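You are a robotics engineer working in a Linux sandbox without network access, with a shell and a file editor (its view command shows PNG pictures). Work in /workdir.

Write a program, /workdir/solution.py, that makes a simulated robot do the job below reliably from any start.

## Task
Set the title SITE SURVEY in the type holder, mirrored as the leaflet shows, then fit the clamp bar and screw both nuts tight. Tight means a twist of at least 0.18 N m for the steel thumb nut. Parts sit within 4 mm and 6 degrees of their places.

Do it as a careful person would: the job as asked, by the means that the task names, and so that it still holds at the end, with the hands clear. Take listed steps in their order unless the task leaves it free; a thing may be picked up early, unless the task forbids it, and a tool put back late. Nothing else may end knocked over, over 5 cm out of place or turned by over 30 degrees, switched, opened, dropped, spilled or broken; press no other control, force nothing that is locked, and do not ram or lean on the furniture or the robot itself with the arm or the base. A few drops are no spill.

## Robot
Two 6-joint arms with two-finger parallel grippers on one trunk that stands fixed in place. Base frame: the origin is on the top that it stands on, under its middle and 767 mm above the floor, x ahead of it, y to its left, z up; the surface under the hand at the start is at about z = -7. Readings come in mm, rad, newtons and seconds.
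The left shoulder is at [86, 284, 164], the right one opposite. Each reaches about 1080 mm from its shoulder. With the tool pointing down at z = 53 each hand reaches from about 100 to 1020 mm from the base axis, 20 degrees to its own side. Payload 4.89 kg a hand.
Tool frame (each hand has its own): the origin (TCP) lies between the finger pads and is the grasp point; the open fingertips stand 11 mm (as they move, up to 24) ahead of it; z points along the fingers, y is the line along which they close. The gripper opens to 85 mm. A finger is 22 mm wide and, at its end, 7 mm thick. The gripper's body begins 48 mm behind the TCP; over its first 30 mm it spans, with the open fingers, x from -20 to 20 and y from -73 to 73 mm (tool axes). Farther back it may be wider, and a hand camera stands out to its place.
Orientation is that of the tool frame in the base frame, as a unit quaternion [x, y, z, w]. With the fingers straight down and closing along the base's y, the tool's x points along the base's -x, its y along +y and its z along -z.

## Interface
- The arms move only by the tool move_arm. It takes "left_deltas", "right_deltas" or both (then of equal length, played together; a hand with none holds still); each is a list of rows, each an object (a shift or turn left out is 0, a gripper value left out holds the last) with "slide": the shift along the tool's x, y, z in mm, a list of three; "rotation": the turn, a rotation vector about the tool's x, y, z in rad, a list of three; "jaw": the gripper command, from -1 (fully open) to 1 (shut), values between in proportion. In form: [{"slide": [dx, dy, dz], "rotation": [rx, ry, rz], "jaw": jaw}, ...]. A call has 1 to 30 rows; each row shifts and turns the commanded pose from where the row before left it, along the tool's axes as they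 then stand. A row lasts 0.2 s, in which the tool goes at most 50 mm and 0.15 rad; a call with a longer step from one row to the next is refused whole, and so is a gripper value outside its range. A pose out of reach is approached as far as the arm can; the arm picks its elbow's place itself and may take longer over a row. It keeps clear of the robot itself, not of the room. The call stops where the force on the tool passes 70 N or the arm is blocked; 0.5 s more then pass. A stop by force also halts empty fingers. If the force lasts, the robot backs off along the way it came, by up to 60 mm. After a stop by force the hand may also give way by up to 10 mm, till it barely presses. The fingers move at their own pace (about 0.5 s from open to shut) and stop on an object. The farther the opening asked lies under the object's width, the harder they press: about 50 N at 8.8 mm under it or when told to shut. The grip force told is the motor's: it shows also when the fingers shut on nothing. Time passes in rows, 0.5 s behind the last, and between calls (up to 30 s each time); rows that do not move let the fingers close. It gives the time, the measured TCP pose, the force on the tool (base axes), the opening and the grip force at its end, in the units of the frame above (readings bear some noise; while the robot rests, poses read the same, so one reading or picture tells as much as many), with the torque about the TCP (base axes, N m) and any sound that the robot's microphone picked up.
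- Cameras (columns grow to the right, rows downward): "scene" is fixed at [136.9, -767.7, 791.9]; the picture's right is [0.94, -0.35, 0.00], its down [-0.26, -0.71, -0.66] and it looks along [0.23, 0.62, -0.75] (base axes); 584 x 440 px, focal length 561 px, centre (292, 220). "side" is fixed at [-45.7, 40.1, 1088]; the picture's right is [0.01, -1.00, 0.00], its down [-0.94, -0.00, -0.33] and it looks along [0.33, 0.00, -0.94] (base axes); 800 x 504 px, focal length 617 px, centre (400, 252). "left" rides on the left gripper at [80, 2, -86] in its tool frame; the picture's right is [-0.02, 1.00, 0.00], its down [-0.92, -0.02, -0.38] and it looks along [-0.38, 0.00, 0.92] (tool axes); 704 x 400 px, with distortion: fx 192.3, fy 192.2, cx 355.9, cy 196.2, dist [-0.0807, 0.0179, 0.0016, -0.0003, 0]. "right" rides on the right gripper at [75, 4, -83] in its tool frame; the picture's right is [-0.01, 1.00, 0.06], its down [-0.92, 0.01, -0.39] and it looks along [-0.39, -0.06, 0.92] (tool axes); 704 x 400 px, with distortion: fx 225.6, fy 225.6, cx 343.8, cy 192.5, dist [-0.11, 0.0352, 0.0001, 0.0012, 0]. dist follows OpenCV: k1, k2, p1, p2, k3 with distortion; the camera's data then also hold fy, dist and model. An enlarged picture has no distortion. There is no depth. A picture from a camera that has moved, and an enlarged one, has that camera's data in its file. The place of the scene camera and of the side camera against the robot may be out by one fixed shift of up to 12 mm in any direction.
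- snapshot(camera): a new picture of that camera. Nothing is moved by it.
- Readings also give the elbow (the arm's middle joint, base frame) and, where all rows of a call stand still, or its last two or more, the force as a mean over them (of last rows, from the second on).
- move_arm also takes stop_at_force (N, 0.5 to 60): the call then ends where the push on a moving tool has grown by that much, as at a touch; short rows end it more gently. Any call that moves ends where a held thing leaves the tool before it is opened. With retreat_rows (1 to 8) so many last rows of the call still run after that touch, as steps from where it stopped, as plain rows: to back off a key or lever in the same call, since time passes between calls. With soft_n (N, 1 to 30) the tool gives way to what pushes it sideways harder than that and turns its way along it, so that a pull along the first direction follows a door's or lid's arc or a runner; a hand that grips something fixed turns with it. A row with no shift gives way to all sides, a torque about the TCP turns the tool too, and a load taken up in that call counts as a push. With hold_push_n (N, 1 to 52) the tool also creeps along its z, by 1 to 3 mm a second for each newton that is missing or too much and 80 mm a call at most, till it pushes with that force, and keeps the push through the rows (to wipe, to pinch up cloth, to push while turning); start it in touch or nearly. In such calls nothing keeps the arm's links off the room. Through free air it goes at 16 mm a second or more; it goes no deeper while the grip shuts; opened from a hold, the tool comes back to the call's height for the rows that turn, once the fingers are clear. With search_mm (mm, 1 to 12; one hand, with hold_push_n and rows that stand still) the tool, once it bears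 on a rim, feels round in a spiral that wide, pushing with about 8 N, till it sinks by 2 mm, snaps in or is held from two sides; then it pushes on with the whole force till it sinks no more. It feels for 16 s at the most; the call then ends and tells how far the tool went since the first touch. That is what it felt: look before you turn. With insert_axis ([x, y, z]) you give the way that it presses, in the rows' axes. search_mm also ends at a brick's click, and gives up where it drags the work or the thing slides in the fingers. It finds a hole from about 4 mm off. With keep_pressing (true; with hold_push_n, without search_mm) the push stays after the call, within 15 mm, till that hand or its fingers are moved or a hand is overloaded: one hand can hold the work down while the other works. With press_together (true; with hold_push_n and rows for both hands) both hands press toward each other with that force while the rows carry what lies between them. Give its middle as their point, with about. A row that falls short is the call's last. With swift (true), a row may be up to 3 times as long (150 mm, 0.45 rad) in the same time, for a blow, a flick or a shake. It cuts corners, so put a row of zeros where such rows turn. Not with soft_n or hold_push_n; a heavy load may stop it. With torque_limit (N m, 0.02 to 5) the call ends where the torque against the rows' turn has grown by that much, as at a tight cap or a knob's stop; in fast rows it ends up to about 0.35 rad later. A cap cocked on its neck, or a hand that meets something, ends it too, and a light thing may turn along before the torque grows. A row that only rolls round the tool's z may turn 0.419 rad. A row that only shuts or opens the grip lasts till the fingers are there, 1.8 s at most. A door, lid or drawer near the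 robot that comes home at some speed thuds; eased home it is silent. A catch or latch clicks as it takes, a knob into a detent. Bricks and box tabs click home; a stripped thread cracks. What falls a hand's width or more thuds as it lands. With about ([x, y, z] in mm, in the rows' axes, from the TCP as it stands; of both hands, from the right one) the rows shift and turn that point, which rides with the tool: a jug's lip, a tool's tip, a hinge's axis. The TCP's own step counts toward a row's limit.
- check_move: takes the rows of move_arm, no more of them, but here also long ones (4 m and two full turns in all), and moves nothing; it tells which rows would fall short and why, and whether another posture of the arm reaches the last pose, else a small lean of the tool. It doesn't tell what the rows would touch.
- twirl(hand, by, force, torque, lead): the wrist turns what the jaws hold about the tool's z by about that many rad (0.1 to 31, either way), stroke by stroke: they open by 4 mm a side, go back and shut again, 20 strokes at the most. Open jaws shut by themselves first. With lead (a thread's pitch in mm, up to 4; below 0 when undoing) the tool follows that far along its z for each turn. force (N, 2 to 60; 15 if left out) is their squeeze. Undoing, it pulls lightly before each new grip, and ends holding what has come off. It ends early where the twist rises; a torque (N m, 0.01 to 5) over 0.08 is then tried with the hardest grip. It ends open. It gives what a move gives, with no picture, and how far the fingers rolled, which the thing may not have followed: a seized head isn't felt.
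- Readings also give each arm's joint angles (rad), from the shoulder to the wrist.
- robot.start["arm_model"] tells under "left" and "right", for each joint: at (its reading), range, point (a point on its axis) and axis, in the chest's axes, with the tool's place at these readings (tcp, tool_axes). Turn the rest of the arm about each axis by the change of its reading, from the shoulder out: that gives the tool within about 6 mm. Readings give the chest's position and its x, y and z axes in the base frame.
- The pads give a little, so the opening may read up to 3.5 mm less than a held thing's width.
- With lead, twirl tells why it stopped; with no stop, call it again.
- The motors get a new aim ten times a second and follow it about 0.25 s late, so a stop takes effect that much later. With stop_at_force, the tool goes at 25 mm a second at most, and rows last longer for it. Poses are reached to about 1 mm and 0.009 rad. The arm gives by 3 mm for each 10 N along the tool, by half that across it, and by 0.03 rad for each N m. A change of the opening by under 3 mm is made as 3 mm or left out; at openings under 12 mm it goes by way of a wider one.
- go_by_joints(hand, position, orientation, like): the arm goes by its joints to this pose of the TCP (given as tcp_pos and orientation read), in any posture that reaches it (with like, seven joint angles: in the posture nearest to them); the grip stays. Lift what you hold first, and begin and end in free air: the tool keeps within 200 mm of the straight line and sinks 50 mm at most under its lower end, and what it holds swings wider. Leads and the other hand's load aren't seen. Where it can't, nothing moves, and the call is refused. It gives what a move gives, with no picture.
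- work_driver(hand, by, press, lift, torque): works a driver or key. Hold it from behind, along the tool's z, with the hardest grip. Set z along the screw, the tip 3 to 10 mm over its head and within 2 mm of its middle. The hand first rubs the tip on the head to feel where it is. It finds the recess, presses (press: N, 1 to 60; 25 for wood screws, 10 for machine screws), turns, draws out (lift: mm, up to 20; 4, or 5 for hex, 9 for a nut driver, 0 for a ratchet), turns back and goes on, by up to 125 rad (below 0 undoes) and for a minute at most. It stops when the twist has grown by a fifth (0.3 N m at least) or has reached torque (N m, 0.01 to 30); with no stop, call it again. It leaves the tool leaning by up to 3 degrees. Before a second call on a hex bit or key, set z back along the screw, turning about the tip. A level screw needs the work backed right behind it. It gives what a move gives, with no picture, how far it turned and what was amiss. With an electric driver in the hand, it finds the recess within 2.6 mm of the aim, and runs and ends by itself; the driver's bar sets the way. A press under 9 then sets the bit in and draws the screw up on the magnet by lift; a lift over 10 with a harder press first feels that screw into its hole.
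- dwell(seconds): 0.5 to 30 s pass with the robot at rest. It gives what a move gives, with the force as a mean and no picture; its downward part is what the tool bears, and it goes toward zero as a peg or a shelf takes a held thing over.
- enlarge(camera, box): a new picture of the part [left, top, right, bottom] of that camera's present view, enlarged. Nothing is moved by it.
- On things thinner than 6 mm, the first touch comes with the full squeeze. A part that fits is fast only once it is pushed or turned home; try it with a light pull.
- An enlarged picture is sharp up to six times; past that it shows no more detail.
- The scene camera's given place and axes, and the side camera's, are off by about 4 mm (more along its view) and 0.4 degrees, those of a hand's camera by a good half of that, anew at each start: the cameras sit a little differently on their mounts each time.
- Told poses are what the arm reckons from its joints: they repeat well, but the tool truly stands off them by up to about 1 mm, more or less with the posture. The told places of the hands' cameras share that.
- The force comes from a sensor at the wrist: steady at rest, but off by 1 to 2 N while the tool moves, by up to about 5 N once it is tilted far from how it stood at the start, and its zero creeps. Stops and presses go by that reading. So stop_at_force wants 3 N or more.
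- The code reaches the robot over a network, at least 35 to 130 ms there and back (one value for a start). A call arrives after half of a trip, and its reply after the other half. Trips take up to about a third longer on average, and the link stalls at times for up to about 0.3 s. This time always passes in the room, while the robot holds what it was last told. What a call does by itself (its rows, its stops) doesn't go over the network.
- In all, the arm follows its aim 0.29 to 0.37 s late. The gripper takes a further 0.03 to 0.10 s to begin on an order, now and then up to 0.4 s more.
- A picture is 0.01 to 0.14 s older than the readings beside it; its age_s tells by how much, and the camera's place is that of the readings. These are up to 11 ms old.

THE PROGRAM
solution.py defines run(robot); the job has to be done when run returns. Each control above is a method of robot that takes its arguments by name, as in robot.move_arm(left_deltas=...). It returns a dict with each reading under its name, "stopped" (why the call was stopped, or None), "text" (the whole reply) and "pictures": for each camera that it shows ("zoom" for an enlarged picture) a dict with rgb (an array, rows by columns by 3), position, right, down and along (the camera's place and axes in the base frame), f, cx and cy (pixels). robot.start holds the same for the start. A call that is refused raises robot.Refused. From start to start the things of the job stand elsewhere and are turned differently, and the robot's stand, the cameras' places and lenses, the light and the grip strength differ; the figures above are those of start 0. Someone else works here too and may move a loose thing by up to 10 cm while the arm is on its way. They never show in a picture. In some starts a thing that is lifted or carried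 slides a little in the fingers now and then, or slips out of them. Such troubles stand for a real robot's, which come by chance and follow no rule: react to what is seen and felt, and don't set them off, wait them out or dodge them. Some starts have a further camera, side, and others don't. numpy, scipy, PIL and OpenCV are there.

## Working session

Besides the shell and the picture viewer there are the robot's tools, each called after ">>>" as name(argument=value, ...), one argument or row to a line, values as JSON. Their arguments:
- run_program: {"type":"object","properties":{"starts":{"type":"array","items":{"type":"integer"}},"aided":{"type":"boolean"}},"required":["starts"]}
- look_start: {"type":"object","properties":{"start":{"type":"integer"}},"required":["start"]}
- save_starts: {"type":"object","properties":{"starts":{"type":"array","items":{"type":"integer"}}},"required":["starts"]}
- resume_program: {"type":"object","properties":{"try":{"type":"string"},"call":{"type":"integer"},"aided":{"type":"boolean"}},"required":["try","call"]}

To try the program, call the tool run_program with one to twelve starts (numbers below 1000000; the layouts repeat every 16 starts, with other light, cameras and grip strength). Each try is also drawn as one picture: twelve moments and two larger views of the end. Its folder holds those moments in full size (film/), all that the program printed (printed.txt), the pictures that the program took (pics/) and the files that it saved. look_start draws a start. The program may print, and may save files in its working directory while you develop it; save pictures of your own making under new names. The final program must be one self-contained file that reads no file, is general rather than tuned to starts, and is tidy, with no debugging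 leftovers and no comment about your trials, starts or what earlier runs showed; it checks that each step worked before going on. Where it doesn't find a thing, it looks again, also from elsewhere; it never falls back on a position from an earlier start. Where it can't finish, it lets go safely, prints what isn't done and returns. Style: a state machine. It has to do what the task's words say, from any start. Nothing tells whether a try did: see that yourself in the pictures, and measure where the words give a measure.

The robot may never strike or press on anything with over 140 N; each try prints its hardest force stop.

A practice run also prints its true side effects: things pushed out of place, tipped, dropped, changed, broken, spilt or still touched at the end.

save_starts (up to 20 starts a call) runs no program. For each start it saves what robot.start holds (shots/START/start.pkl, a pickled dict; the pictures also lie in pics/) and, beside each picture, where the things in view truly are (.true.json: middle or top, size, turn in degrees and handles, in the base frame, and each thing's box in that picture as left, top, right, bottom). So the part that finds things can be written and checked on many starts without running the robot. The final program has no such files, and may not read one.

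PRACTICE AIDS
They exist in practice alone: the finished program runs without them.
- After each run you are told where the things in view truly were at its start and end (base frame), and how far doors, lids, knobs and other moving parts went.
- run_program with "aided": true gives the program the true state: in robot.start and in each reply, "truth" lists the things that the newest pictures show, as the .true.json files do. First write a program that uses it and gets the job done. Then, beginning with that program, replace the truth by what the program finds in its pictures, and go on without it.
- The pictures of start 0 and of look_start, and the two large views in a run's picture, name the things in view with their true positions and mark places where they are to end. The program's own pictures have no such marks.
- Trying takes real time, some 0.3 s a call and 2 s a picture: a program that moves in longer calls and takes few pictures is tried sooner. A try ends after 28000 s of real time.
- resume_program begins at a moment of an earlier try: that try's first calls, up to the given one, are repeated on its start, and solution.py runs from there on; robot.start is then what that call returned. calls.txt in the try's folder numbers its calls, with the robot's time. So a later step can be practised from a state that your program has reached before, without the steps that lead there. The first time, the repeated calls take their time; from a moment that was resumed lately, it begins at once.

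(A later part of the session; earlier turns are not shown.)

View /workdir/pics/a.png

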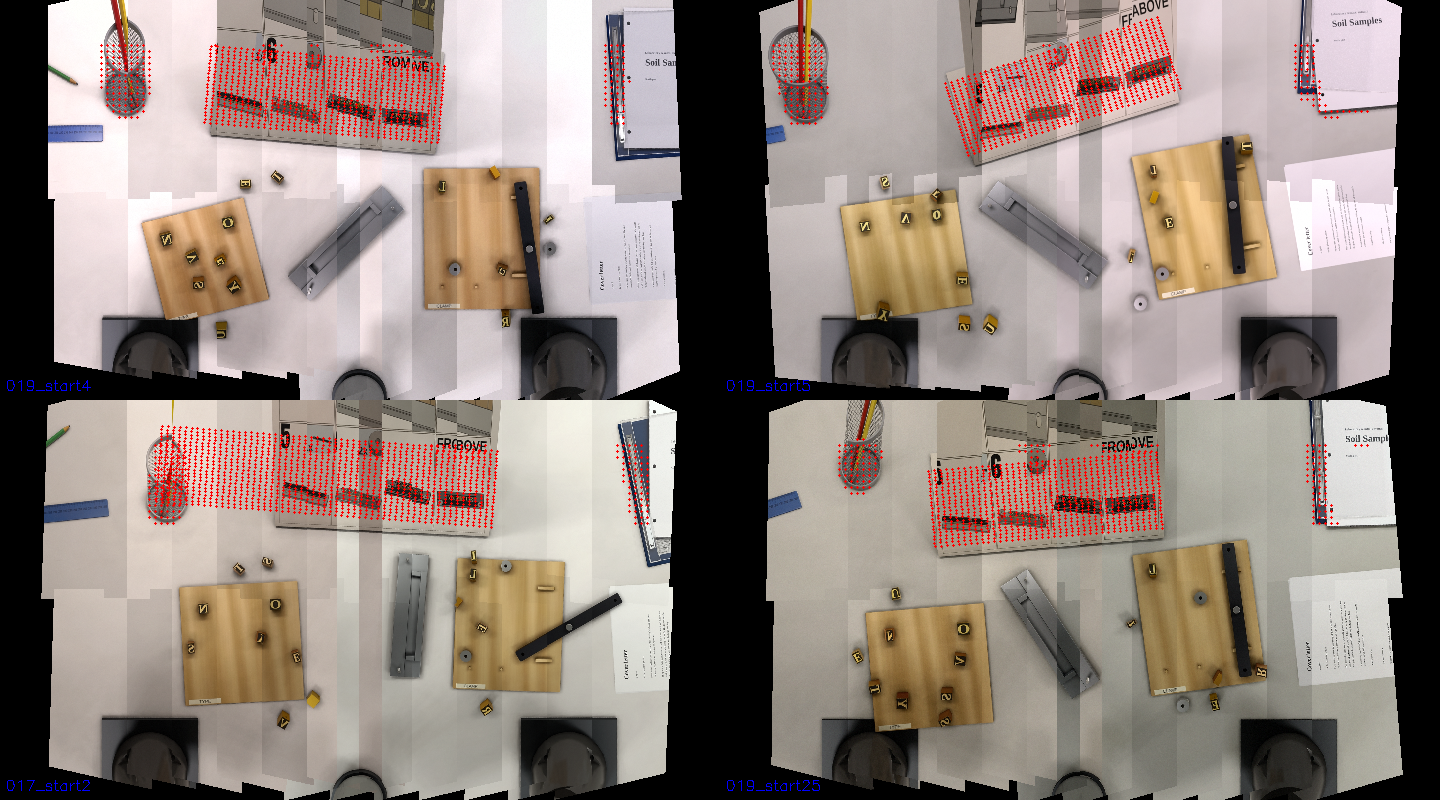

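>>> run_program(
  starts=[25,7,4,5,9,14,10,29],
  aided=true,
)

```text
start 25: the program ran to its end; ended at 2038 s after 1216 calls; force stops 0; side effects: none; picture: runs/020_start25/film.png
truly, at the start (base frame, mm): type holder middle [333.0, 59.0, 12.0], turned 33.0 degrees; brass letter s middle [173.0, 268.0, 15.0], turned -150.0 degrees; brass letter i middle [354.0, -105.0, 10.0], turned -156.0 degrees; brass letter t middle [233.0, 410.0, 15.0], turned -168.0 degrees; brass letter e middle [290.0, 443.0, 10.0], turned 117.0 degrees; brass space middle [251.0, -277.0, 14.0], turned -120.0 degrees; brass letter s middle [219.0, 265.0, 15.0], turned 180.0 degrees; brass letter u middle [410.0, 367.0, 10.0], turned 102.0 degrees; brass letter r middle [265.0, -363.0, 16.0], turned 168.0 degrees; brass letter v middle [285.0, 240.0, 15.0], turned -5.0 degrees; brass letter e middle [202.0, -270.0, 10.0], turned -76.0 degrees; brass letter y middle [206.0, 353.0, 15.0], turned -180.0 degrees; clamp bar middle [380.0, -317.0, 21.0], turned 8.0 degrees; steel thumb nut middle [403.0, -243.0, 9.0], turned -52.0 degrees; steel thumb nut middle [193.0, -209.0, 3.0], turned -101.0 degrees; punch lever middle [289.0, 809.0, 109.0], turned to -0.0 degrees (shut 0.0, open 25.0)
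truly, at the end (base frame, mm): type holder middle [334.0, 59.0, 12.0], turned 33.0 degrees; brass letter s middle [393.0, 108.0, 21.0], turned 33.0 degrees; brass letter i middle [383.0, 102.0, 21.0], turned -147.0 degrees; brass letter t middle [372.0, 95.0, 21.0], turned 33.0 degrees; brass letter e middle [360.0, 87.0, 21.0], turned 33.0 degrees; brass space middle [349.0, 80.0, 19.0], turned 33.0 degrees; brass letter s middle [339.0, 73.0, 21.0], turned 33.0 degrees; brass letter u middle [326.0, 64.0, 21.0], turned 33.0 degrees; brass letter r middle [312.0, 55.0, 21.0], turned 33.0 degrees; brass letter v middle [298.0, 46.0, 21.0], turned 33.0 degrees; brass letter e middle [284.0, 37.0, 21.0], turned 33.0 degrees; brass letter y middle [270.0, 27.0, 21.0], turned 33.0 degrees; clamp bar middle [342.0, 46.0, 22.0], turned 33.0 degrees; steel thumb nut middle [234.0, 6.0, 15.0], turned -67.0 degrees; steel thumb nut middle [437.0, 110.0, 26.0], turned -133.0 degrees; brass letter n middle [332.0, 380.0, 16.0], turned -84.0 degrees
truly, parts that move: punch lever turns from 0 (shut) to 25 (open) degrees: -0 at the start, -0 to -0 on the way, -0 at the end; old report foot prong turns from 0 (shut) to 90 (open) degrees: 90 at the start, 90 to 90 on the way, 90 at the end
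The letter I sits badly in the fingers and is taken anew.
The letter I sits badly in the fingers and is taken anew.
The letter V sits badly in the fingers and is taken anew.
TIGHTEN: the thumb nut did not come tight (the grip shut on nothing).
PICK: no hand gets at the thumb nut.
PICK: no hand gets at the thumb nut.
PICK: no hand gets at the thumb nut.
PICK: no hand gets at the thumb nut.
PICK: no hand gets at the thumb nut.
PICK: no hand gets at the thumb nut.
PICK: no hand gets at the thumb nut.
PICK: no hand gets at the thumb nut.
PICK: no hand gets at the thumb nut.
PICK: no hand gets at the thumb nut.
PICK: no hand gets at the thumb nut.
PICK: no hand gets at the thumb nut.
PICK: no hand gets at the thumb nut.
PICK: no hand gets at the thumb nut.
Not in place: thumb nut

start 7: the program ran to its end; ended at 1096 s after 650 calls; force stops 0; side effects: none; picture: runs/020_start7/film.png
truly, at the start (base frame, mm): type holder middle [360.0, 3.0, 8.0], turned -11.0 degrees; brass letter s middle [271.0, 426.0, 5.0], turned -178.0 degrees; brass letter i middle [476.0, -162.0, 5.0], turned 146.0 degrees; brass letter t middle [533.0, 224.0, 5.0], turned 107.0 degrees; brass letter e middle [367.0, -250.0, 11.0], turned 153.0 degrees; brass space middle [272.0, 216.0, 9.0], turned 155.0 degrees; brass letter s middle [236.0, 186.0, 5.0], turned 23.0 degrees; brass letter u middle [551.0, 356.0, 5.0], turned 49.0 degrees; brass letter r middle [392.0, 314.0, 11.0], turned -106.0 degrees; brass letter v middle [406.0, -262.0, 11.0], turned -16.0 degrees; brass letter e middle [224.0, -336.0, 11.0], turned -104.0 degrees; brass letter y middle [302.0, 245.0, 11.0], turned -94.0 degrees; clamp bar middle [403.0, -366.0, 16.0], turned -50.0 degrees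; steel thumb nut middle [302.0, -261.0, 5.0], turned 103.0 degrees; steel thumb nut middle [184.0, -179.0, -2.0], turned -50.0 degrees; brass letter o middle [447.0, 221.0, 11.0], turned -99.0 degrees
truly, at the end (base frame, mm): type holder middle [360.0, 1.0, 8.0], turned -11.0 degrees; brass letter s middle [437.0, -7.0, 16.0], turned -12.0 degrees; brass letter i middle [425.0, -4.0, 16.0], turned 168.0 degrees; brass letter t middle [412.0, -2.0, 16.0], turned -12.0 degrees; brass letter e middle [398.0, 1.0, 16.0], turned -12.0 degrees; brass space middle [385.0, 4.0, 14.0], turned 168.0 degrees; brass letter s middle [373.0, 7.0, 16.0], turned -12.0 degrees; brass letter u middle [358.0, 10.0, 16.0], turned -12.0 degrees; brass letter r middle [341.0, 13.0, 16.0], turned -12.0 degrees; brass letter v middle [324.0, 17.0, 16.0], turned -12.0 degrees; brass letter e middle [308.0, 20.0, 16.0], turned -12.0 degrees; brass letter y middle [291.0, 23.0, 16.0], turned -12.0 degrees; clamp bar middle [357.0, -15.0, 17.0], turned 169.0 degrees; steel thumb nut middle [244.0, 9.0, 21.0], turned -53.0 degrees; steel thumb nut middle [470.0, -37.0, 21.0], turned 121.0 degrees; brass letter n middle [466.0, 353.0, 11.0], turned -97.0 degrees
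truly, parts that move: old report foot prong turns from 0 (shut) to 90 (open) degrees: 90 at the start, 90 to 90 on the way, 90 at the end
The title is set and clamped.

start 4: the program ran to its end; ended at 1551 s after 859 calls; force stops 0; side effects: none; picture: runs/020_start4/film.png
truly, at the start (base frame, mm): type holder middle [314.0, 27.0, 8.0], turned -46.0 degrees; brass letter s middle [239.0, 323.0, 12.0], turned 6.0 degrees; brass letter i middle [360.0, -379.0, 6.0], turned 37.0 degrees; brass letter t middle [442.0, 165.0, 6.0], turned -39.0 degrees; brass letter e middle [430.0, 230.0, 6.0], turned 1.0 degrees; brass space middle [451.0, -269.0, 10.0], turned -58.0 degrees; brass letter s middle [265.0, -286.0, 12.0], turned 162.0 degrees; brass letter u middle [143.0, 277.0, 6.0], turned 2.0 degrees; brass letter r middle [167.0, -294.0, 6.0], turned -82.0 degrees; brass letter v middle [290.0, 335.0, 12.0], turned 26.0 degrees; brass letter e middle [281.0, 280.0, 12.0], turned 28.0 degrees; brass letter y middle [235.0, 252.0, 12.0], turned -143.0 degrees; clamp bar middle [307.0, -339.0, 17.0], turned -172.0 degrees; steel thumb nut middle [264.0, -191.0, 5.0], turned 59.0 degrees; steel thumb nut middle [301.0, -382.0, -1.0], turned 38.0 degrees; type leaflet middle [614.0, 65.0, 137.0], turned -95.0 degrees
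truly, at the end (base frame, mm): type holder middle [315.0, 22.0, 8.0], turned -46.0 degrees; brass letter s middle [374.0, -27.0, 17.0], turned -46.0 degrees; brass letter i middle [366.0, -18.0, 17.0], turned -46.0 degrees; brass letter t middle [357.0, -9.0, 17.0], turned -46.0 degrees; brass letter e middle [283.0, 67.0, 17.0], turned -46.0 degrees; brass space middle [338.0, 11.0, 15.0], turned -46.0 degrees; brass letter s middle [329.0, 20.0, 17.0], turned -46.0 degrees; brass letter u middle [318.0, 31.0, 17.0], turned -46.0 degrees; brass letter r middle [307.0, 43.0, 17.0], turned -46.0 degrees; brass letter v middle [294.0, 55.0, 17.0], turned -46.0 degrees; brass letter e middle [347.0, 2.0, 17.0], turned -46.0 degrees; brass letter y middle [271.0, 79.0, 17.0], turned -46.0 degrees; clamp bar middle [304.0, 11.0, 18.0], turned -46.0 degrees; steel thumb nut middle [224.0, 94.0, 22.0], turned -112.0 degrees; steel thumb nut middle [384.0, -70.0, 22.0], turned 52.0 degrees; brass letter n middle [323.0, 389.0, 12.0], turned -75.0 degrees
truly, parts that move: old report foot prong turns from 0 (shut) to 90 (open) degrees: 90 at the start, 90 to 90 on the way, 90 at the end; old report foot prong root turns from 0 (shut) to 75 (open) degrees: -0 at the start, -0 to -0 on the way, -0 at the end
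PUT_DOWN: the left arm stopped: stopped in row 8 (left hand): the force on the tool changed by as much as was asked; the commanded pose now lies on the row's line, as far along as the tool got.
START_NUT: the right arm stopped: stopped in row 2 (right hand): the force on the tool changed by as much as was asked; the commanded pose now lies on the row's line, as far along as the tool got.
The thumb nut sits badly in the fingers and is taken anew.
The title is set and clamped.

start 5: the program ran to its end; ended at 1405 s after 824 calls; force stops 0; side effects: none; picture: runs/020_start5/film.png
truly, at the start (base frame, mm): type holder middle [331.0, 72.0, 8.0], turned -126.0 degrees; brass letter s middle [433.0, 390.0, 6.0], turned -72.0 degrees; brass letter i middle [289.0, -105.0, 6.0], turned -104.0 degrees; brass letter t middle [498.0, -335.0, 12.0], turned 4.0 degrees; brass letter e middle [248.0, 235.0, 12.0], turned -3.0 degrees; brass space middle [403.0, -150.0, 10.0], turned -111.0 degrees; brass letter s middle [158.0, 231.0, 6.0], turned 173.0 degrees; brass letter u middle [155.0, 177.0, 6.0], turned -36.0 degrees; brass letter r middle [410.0, 287.0, 12.0], turned 47.0 degrees; brass letter v middle [364.0, 346.0, 12.0], turned 84.0 degrees; brass letter e middle [356.0, -178.0, 12.0], turned 102.0 degrees; brass letter y middle [185.0, 394.0, 12.0], turned 74.0 degrees; clamp bar middle [388.0, -309.0, 17.0], turned 5.0 degrees; steel thumb nut middle [255.0, -166.0, 5.0], turned -74.0 degrees; steel thumb nut middle [193.0, -122.0, -1.0], turned -146.0 degrees; pencil middle [615.0, 537.0, 73.0], turned -13.0 degrees
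truly, at the end (base frame, mm): type holder middle [331.0, 72.0, 8.0], turned -126.0 degrees; brass letter s middle [291.0, 2.0, 17.0], turned -126.0 degrees; brass letter i middle [298.0, 12.0, 17.0], turned 54.0 degrees; brass letter t middle [306.0, 23.0, 17.0], turned -126.0 degrees; brass letter e middle [315.0, 36.0, 17.0], turned -126.0 degrees; brass space middle [323.0, 46.0, 16.0], turned 54.0 degrees; brass letter s middle [330.0, 57.0, 17.0], turned -126.0 degrees; brass letter u middle [340.0, 70.0, 17.0], turned -126.0 degrees; brass letter r middle [350.0, 84.0, 17.0], turned -126.0 degrees; brass letter v middle [361.0, 98.0, 17.0], turned -126.0 degrees; brass letter e middle [370.0, 112.0, 17.0], turned -126.0 degrees; brass letter y middle [381.0, 126.0, 17.0], turned -126.0 degrees; clamp bar middle [318.0, 82.0, 18.0], turned -126.0 degrees; steel thumb nut middle [387.0, 178.0, 22.0], turned -69.0 degrees; steel thumb nut middle [248.0, -16.0, 22.0], turned -156.0 degrees; brass letter n middle [349.0, 428.0, 10.0], turned -80.0 degrees
The letter T sits badly in the fingers and is taken anew.
The letter R sits badly in the fingers and is taken anew.
The letter E sits badly in the fingers and is taken anew.
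The thumb nut sits badly in the fingers and is taken anew.
The thumb nut sits badly in the fingers and is taken anew.
The title is set and clamped.

start 9: the program ran to its end; ended at 2102 s after 1337 calls; force stops 0; side effects: none; picture: runs/020_start9/film.png
truly, at the start (base frame, mm): type holder middle [333.0, 59.0, 12.0], turned 33.0 degrees; brass letter s middle [173.0, 268.0, 15.0], turned -150.0 degrees; brass letter i middle [354.0, -105.0, 10.0], turned -156.0 degrees; brass letter t middle [233.0, 410.0, 15.0], turned -168.0 degrees; brass letter e middle [290.0, 443.0, 10.0], turned 117.0 degrees; brass space middle [251.0, -277.0, 14.0], turned -120.0 degrees; brass letter s middle [219.0, 265.0, 15.0], turned 180.0 degrees; brass letter u middle [410.0, 367.0, 10.0], turned 102.0 degrees; brass letter r middle [265.0, -363.0, 16.0], turned 168.0 degrees; brass letter v middle [285.0, 240.0, 15.0], turned -5.0 degrees; brass letter e middle [202.0, -270.0, 10.0], turned -76.0 degrees; brass letter y middle [206.0, 353.0, 15.0], turned -180.0 degrees; clamp bar middle [380.0, -317.0, 21.0], turned 8.0 degrees; steel thumb nut middle [403.0, -243.0, 9.0], turned -52.0 degrees; steel thumb nut middle [193.0, -209.0, 3.0], turned -101.0 degrees; punch lever middle [289.0, 809.0, 109.0], turned to -0.0 degrees (shut 0.0, open 25.0)
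truly, at the end (base frame, mm): type holder middle [341.0, 64.0, 12.0], turned 33.0 degrees; brass letter s middle [401.0, 113.0, 21.0], turned 33.0 degrees; brass letter i middle [391.0, 106.0, 21.0], turned 33.0 degrees; brass letter t middle [380.0, 100.0, 21.0], turned 33.0 degrees; brass letter e middle [368.0, 91.0, 21.0], turned 33.0 degrees; brass space middle [357.0, 85.0, 19.0], turned 33.0 degrees; brass letter s middle [347.0, 78.0, 21.0], turned 33.0 degrees; brass letter u middle [334.0, 70.0, 21.0], turned 33.0 degrees; brass letter r middle [320.0, 60.0, 21.0], turned 33.0 degrees; brass letter v middle [305.0, 51.0, 21.0], turned 33.0 degrees; brass letter e middle [291.0, 42.0, 21.0], turned 33.0 degrees; brass letter y middle [277.0, 32.0, 21.0], turned 32.0 degrees; clamp bar middle [350.0, 52.0, 22.0], turned 33.0 degrees; steel thumb nut middle [254.0, -11.0, 26.0], turned -135.0 degrees; steel thumb nut middle [446.0, 114.0, 26.0], turned -174.0 degrees; brass letter n middle [332.0, 380.0, 16.0], turned -84.0 degrees
truly, parts that move: punch lever turns from 0 (shut) to 25 (open) degrees: -0 at the start, -0 to -0 on the way, -0 at the end; old report foot prong turns from 0 (shut) to 90 (open) degrees: 90 at the start, 90 to 90 on the way, 90 at the end
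PUT_DOWN: the left arm stopped: stopped in row 1 (left hand): the held thing left the tool; the commanded pose is now the measured one.
The letter S sits badly in the fingers and is taken anew.
PUT_DOWN: the right arm stopped: stopped in row 6 (right hand): the held thing left the tool; the commanded pose is now the measured one.
The letter R sits badly in the fingers and is taken anew.
The letter V sits badly in the fingers and is taken anew.
SET_PIECE: the left arm stopped: stopped in row 4 (left hand): the held thing left the tool; the commanded pose is now the measured one.
The thumb nut sits badly in the fingers and is taken anew.
The title is set and clamped.

start 14: the program ran to its end; ended at 1372 s after 819 calls; force stops 0; side effects: none; picture: runs/020_start14/film.png
truly, at the start (base frame, mm): type holder middle [304.0, -27.0, 4.0], turned 111.0 degrees; brass letter s middle [398.0, 274.0, 1.0], turned -116.0 degrees; brass letter i middle [368.0, -256.0, 7.0], turned 159.0 degrees; brass letter t middle [298.0, 297.0, 7.0], turned -43.0 degrees; brass letter e middle [179.0, 191.0, 7.0], turned 86.0 degrees; brass space middle [195.0, -252.0, 0.0], turned -35.0 degrees; brass letter s middle [235.0, 189.0, 7.0], turned 84.0 degrees; brass letter u middle [183.0, 295.0, 7.0], turned -75.0 degrees; brass letter r middle [297.0, -174.0, -2.0], turned -49.0 degrees; brass letter v middle [462.0, 197.0, 1.0], turned -31.0 degrees; brass letter e middle [205.0, -305.0, 1.0], turned 31.0 degrees; brass letter y middle [367.0, 130.0, 7.0], turned -179.0 degrees; clamp bar middle [454.0, -413.0, 8.0], turned 129.0 degrees; steel thumb nut middle [459.0, -277.0, 1.0], turned 69.0 degrees; steel thumb nut middle [410.0, -216.0, 1.0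], turned 109.0 degrees; pencil middle [589.0, 387.0, 62.0], turned -20.0 degrees
truly, at the end (base frame, mm): type holder middle [303.0, -27.0, 4.0], turned 111.0 degrees; brass letter s middle [271.0, 35.0, 11.0], turned 111.0 degrees; brass letter i middle [275.0, 25.0, 11.0], turned -69.0 degrees; brass letter t middle [279.0, 14.0, 11.0], turned 111.0 degrees; brass letter e middle [284.0, 1.0, 11.0], turned 111.0 degrees; brass space middle [288.0, -9.0, 10.0], turned -69.0 degrees; brass letter s middle [292.0, -20.0, 11.0], turned 111.0 degrees; brass letter u middle [297.0, -33.0, 11.0], turned 111.0 degrees; brass letter r middle [303.0, -47.0, 11.0], turned 111.0 degrees; brass letter v middle [308.0, -62.0, 11.0], turned 111.0 degrees; brass letter e middle [314.0, -75.0, 11.0], turned 111.0 degrees; brass letter y middle [319.0, -90.0, 11.0], turned 111.0 degrees; clamp bar middle [316.0, -22.0, 12.0], turned 111.0 degrees; steel thumb nut middle [353.0, -119.0, 16.0], turned -151.0 degrees; steel thumb nut middle [278.0, 74.0, 16.0], turned -28.0 degrees; brass letter n middle [337.0, 311.0, 8.0], turned -83.0 degrees
truly, parts that move: old report foot prong turns from 0 (shut) to 90 (open) degrees: 90 at the start, 90 to 90 on the way, 90 at the end
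FIT_BAR: the clamp bar does not go over the studs.
The title is set and clamped.

start 10: the program ran to its end; ended at 2159 s after 1500 calls; force stops 0; side effects: none; picture: runs/020_start10/film.png
truly, at the start (base frame, mm): type holder middle [451.0, 45.0, 11.0], turned -61.0 degrees; brass letter s middle [320.0, 372.0, 15.0], turned 24.0 degrees; brass letter i middle [197.0, -224.0, 8.0], turned -109.0 degrees; brass letter t middle [541.0, 279.0, 4.0], turned 93.0 degrees; brass letter e middle [370.0, 324.0, 15.0], turned -172.0 degrees; brass space middle [214.0, -109.0, 7.0], turned -126.0 degrees; brass letter s middle [289.0, 236.0, 15.0], turned -112.0 degrees; brass letter u middle [341.0, -283.0, 14.0], turned -176.0 degrees; brass letter r middle [507.0, -160.0, 11.0], turned -91.0 degrees; brass letter v middle [504.0, 353.0, 15.0], turned 166.0 degrees; brass letter e middle [450.0, 371.0, 15.0], turned -5.0 degrees; brass letter y middle [230.0, 238.0, 8.0], turned -168.0 degrees; clamp bar middle [467.0, -327.0, 17.0], turned 19.0 degrees; steel thumb nut middle [448.0, -267.0, 8.0], turned -56.0 degrees; steel thumb nut middle [332.0, -189.0, 8.0], turned -155.0 degrees; pencil middle [697.0, 431.0, 73.0], turned 5.0 degrees
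truly, at the end (base frame, mm): type holder middle [430.0, 55.0, 11.0], turned -59.0 degrees; brass letter s middle [474.0, -5.0, 20.0], turned -59.0 degrees; brass letter i middle [469.0, 6.0, 20.0], turned 121.0 degrees; brass letter t middle [463.0, 17.0, 20.0], turned -59.0 degrees; brass letter e middle [410.0, 104.0, 19.0], turned -59.0 degrees; brass space middle [448.0, 39.0, 18.0], turned -59.0 degrees; brass letter s middle [442.0, 49.0, 19.0], turned -59.0 degrees; brass letter u middle [435.0, 62.0, 19.0], turned -59.0 degrees; brass letter r middle [427.0, 76.0, 19.0], turned -59.0 degrees; brass letter v middle [418.0, 90.0, 19.0], turned -59.0 degrees; brass letter e middle [455.0, 29.0, 19.0], turned -59.0 degrees; brass letter y middle [402.0, 118.0, 20.0], turned -59.0 degrees; clamp bar middle [322.0, 42.0, 6.0], turned -73.0 degrees; steel thumb nut middle [448.0, -267.0, 8.0], turned -56.0 degrees; steel thumb nut middle [332.0, -189.0, 8.0], turned -155.0 degrees; cover letter middle [297.0, -569.0, -2.0], its own corners [[181.0, -701.0, -2.0], [397.0, -714.0, -2.0], [413.0, -436.0, -2.0], [198.0, -423.0, -3.0]], 100% lying open
The space sits badly in the fingers and is taken anew.
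The space sits badly in the fingers and is taken anew.
FIT_BAR: the clamp bar does not go over the studs.
FIT_BAR: the clamp bar does not go over the studs.
FIT_BAR: the right arm stopped: stopped in row 6 (right hand): the force on the tool changed by as much as was asked; the commanded pose now lies on the row's line, as far along as the tool got.
FIT_BAR: the right arm stopped: stopped in row 6 (right hand): the force on the tool changed by as much as was asked; the commanded pose now lies on the row's line, as far along as the tool got.
FIT_BAR: the clamp bar does not go over the studs.
FIT_BAR: the left arm stopped: stopped in row 2 (left hand): the force on the tool changed by as much as was asked; the commanded pose now lies on the row's line, as far along as the tool got.
FIT_BAR: the clamp bar does not go over the studs.
FIT_BAR: the clamp bar does not go over the studs.
FIT_BAR: the left arm stopped: stopped in row 6 (left hand): the force on the tool changed by as much as was asked; the commanded pose now lies on the row's line, as far along as the tool got.
FIT_BAR: the clamp bar does not go over the studs.
FIT_BAR: the clamp bar does not go over the studs.
FIT_BAR: the clamp bar does not go over the studs.
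FIT_BAR: the clamp bar does not go over the studs.
FIT_BAR: the right arm stopped: stopped in row 6 (right hand): the force on the tool changed by as much as was asked; the commanded pose now lies on the row's line, as far along as the tool got.
FIT_BAR: the clamp bar does not go over the studs.
Not in place: clamp bar, thumb nut, thumb nut

start 29: the program ran to its end; ended at 1764 s after 1061 calls; force stops 0; side effects: none; picture: runs/020_start29/film.png
truly, at the start (base frame, mm): type holder middle [383.0, 25.0, 11.0], turned -119.0 degrees; brass letter s middle [195.0, 277.0, 8.0], turned -75.0 degrees; brass letter i middle [527.0, -369.0, 8.0], turned 45.0 degrees; brass letter t middle [205.0, 420.0, 7.0], turned 3.0 degrees; brass letter e middle [490.0, 224.0, 4.0], turned -76.0 degrees; brass space middle [272.0, -293.0, 12.0], turned -96.0 degrees; brass letter s middle [411.0, 446.0, 8.0], turned -107.0 degrees; brass letter u middle [483.0, 328.0, 8.0], turned 29.0 degrees; brass letter r middle [256.0, 161.0, 14.0], turned -98.0 degrees; brass letter v middle [422.0, -183.0, 14.0], turned -18.0 degrees; brass letter e middle [325.0, -299.0, 14.0], turned -67.0 degrees; brass letter y middle [195.0, 142.0, 8.0], turned 171.0 degrees; clamp bar middle [381.0, -387.0, 12.0], turned -86.0 degrees; steel thumb nut middle [405.0, -168.0, 8.0], turned 50.0 degrees; steel thumb nut middle [246.0, -195.0, 8.0], turned -55.0 degrees; brass letter l middle [473.0, -170.0, 15.0], turned -82.0 degrees
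truly, at the end (base frame, mm): type holder middle [382.0, 23.0, 11.0], turned -119.0 degrees; brass letter s middle [384.0, 9.0, 19.0], turned -119.0 degrees; brass letter i middle [358.0, -36.0, 19.0], turned -119.0 degrees; brass letter t middle [365.0, -25.0, 19.0], turned -119.0 degrees; brass letter e middle [372.0, -12.0, 19.0], turned -119.0 degrees; brass space middle [378.0, -1.0, 17.0], turned 61.0 degrees; brass letter s middle [353.0, -46.0, 19.0], turned -119.0 degrees; brass letter u middle [391.0, 22.0, 19.0], turned -119.0 degrees; brass letter r middle [399.0, 37.0, 19.0], turned -119.0 degrees; brass letter v middle [407.0, 51.0, 19.0], turned -119.0 degrees; brass letter e middle [415.0, 65.0, 19.0], turned -119.0 degrees; brass letter y middle [423.0, 80.0, 19.0], turned -119.0 degrees; clamp bar middle [370.0, 31.0, 20.0], turned 61.0 degrees; steel thumb nut middle [315.0, -67.0, 24.0], turned -125.0 degrees; steel thumb nut middle [424.0, 128.0, 24.0], turned -89.0 degrees; brass letter n middle [403.0, 380.0, 14.0], turned -80.0 degrees
truly, parts that move: old report foot prong turns from 0 (shut) to 90 (open) degrees: 90 at the start, 90 to 90 on the way, 90 at the end
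The space sits badly in the fingers and is taken anew.
PICK: the right arm stopped: stopped in row 3 (right hand): the held thing left the tool; the commanded pose is now the measured one.
The letter R sits badly in the fingers and is taken anew.
The letter Y sits badly in the fingers and is taken anew.
The title is set and clamped.
```

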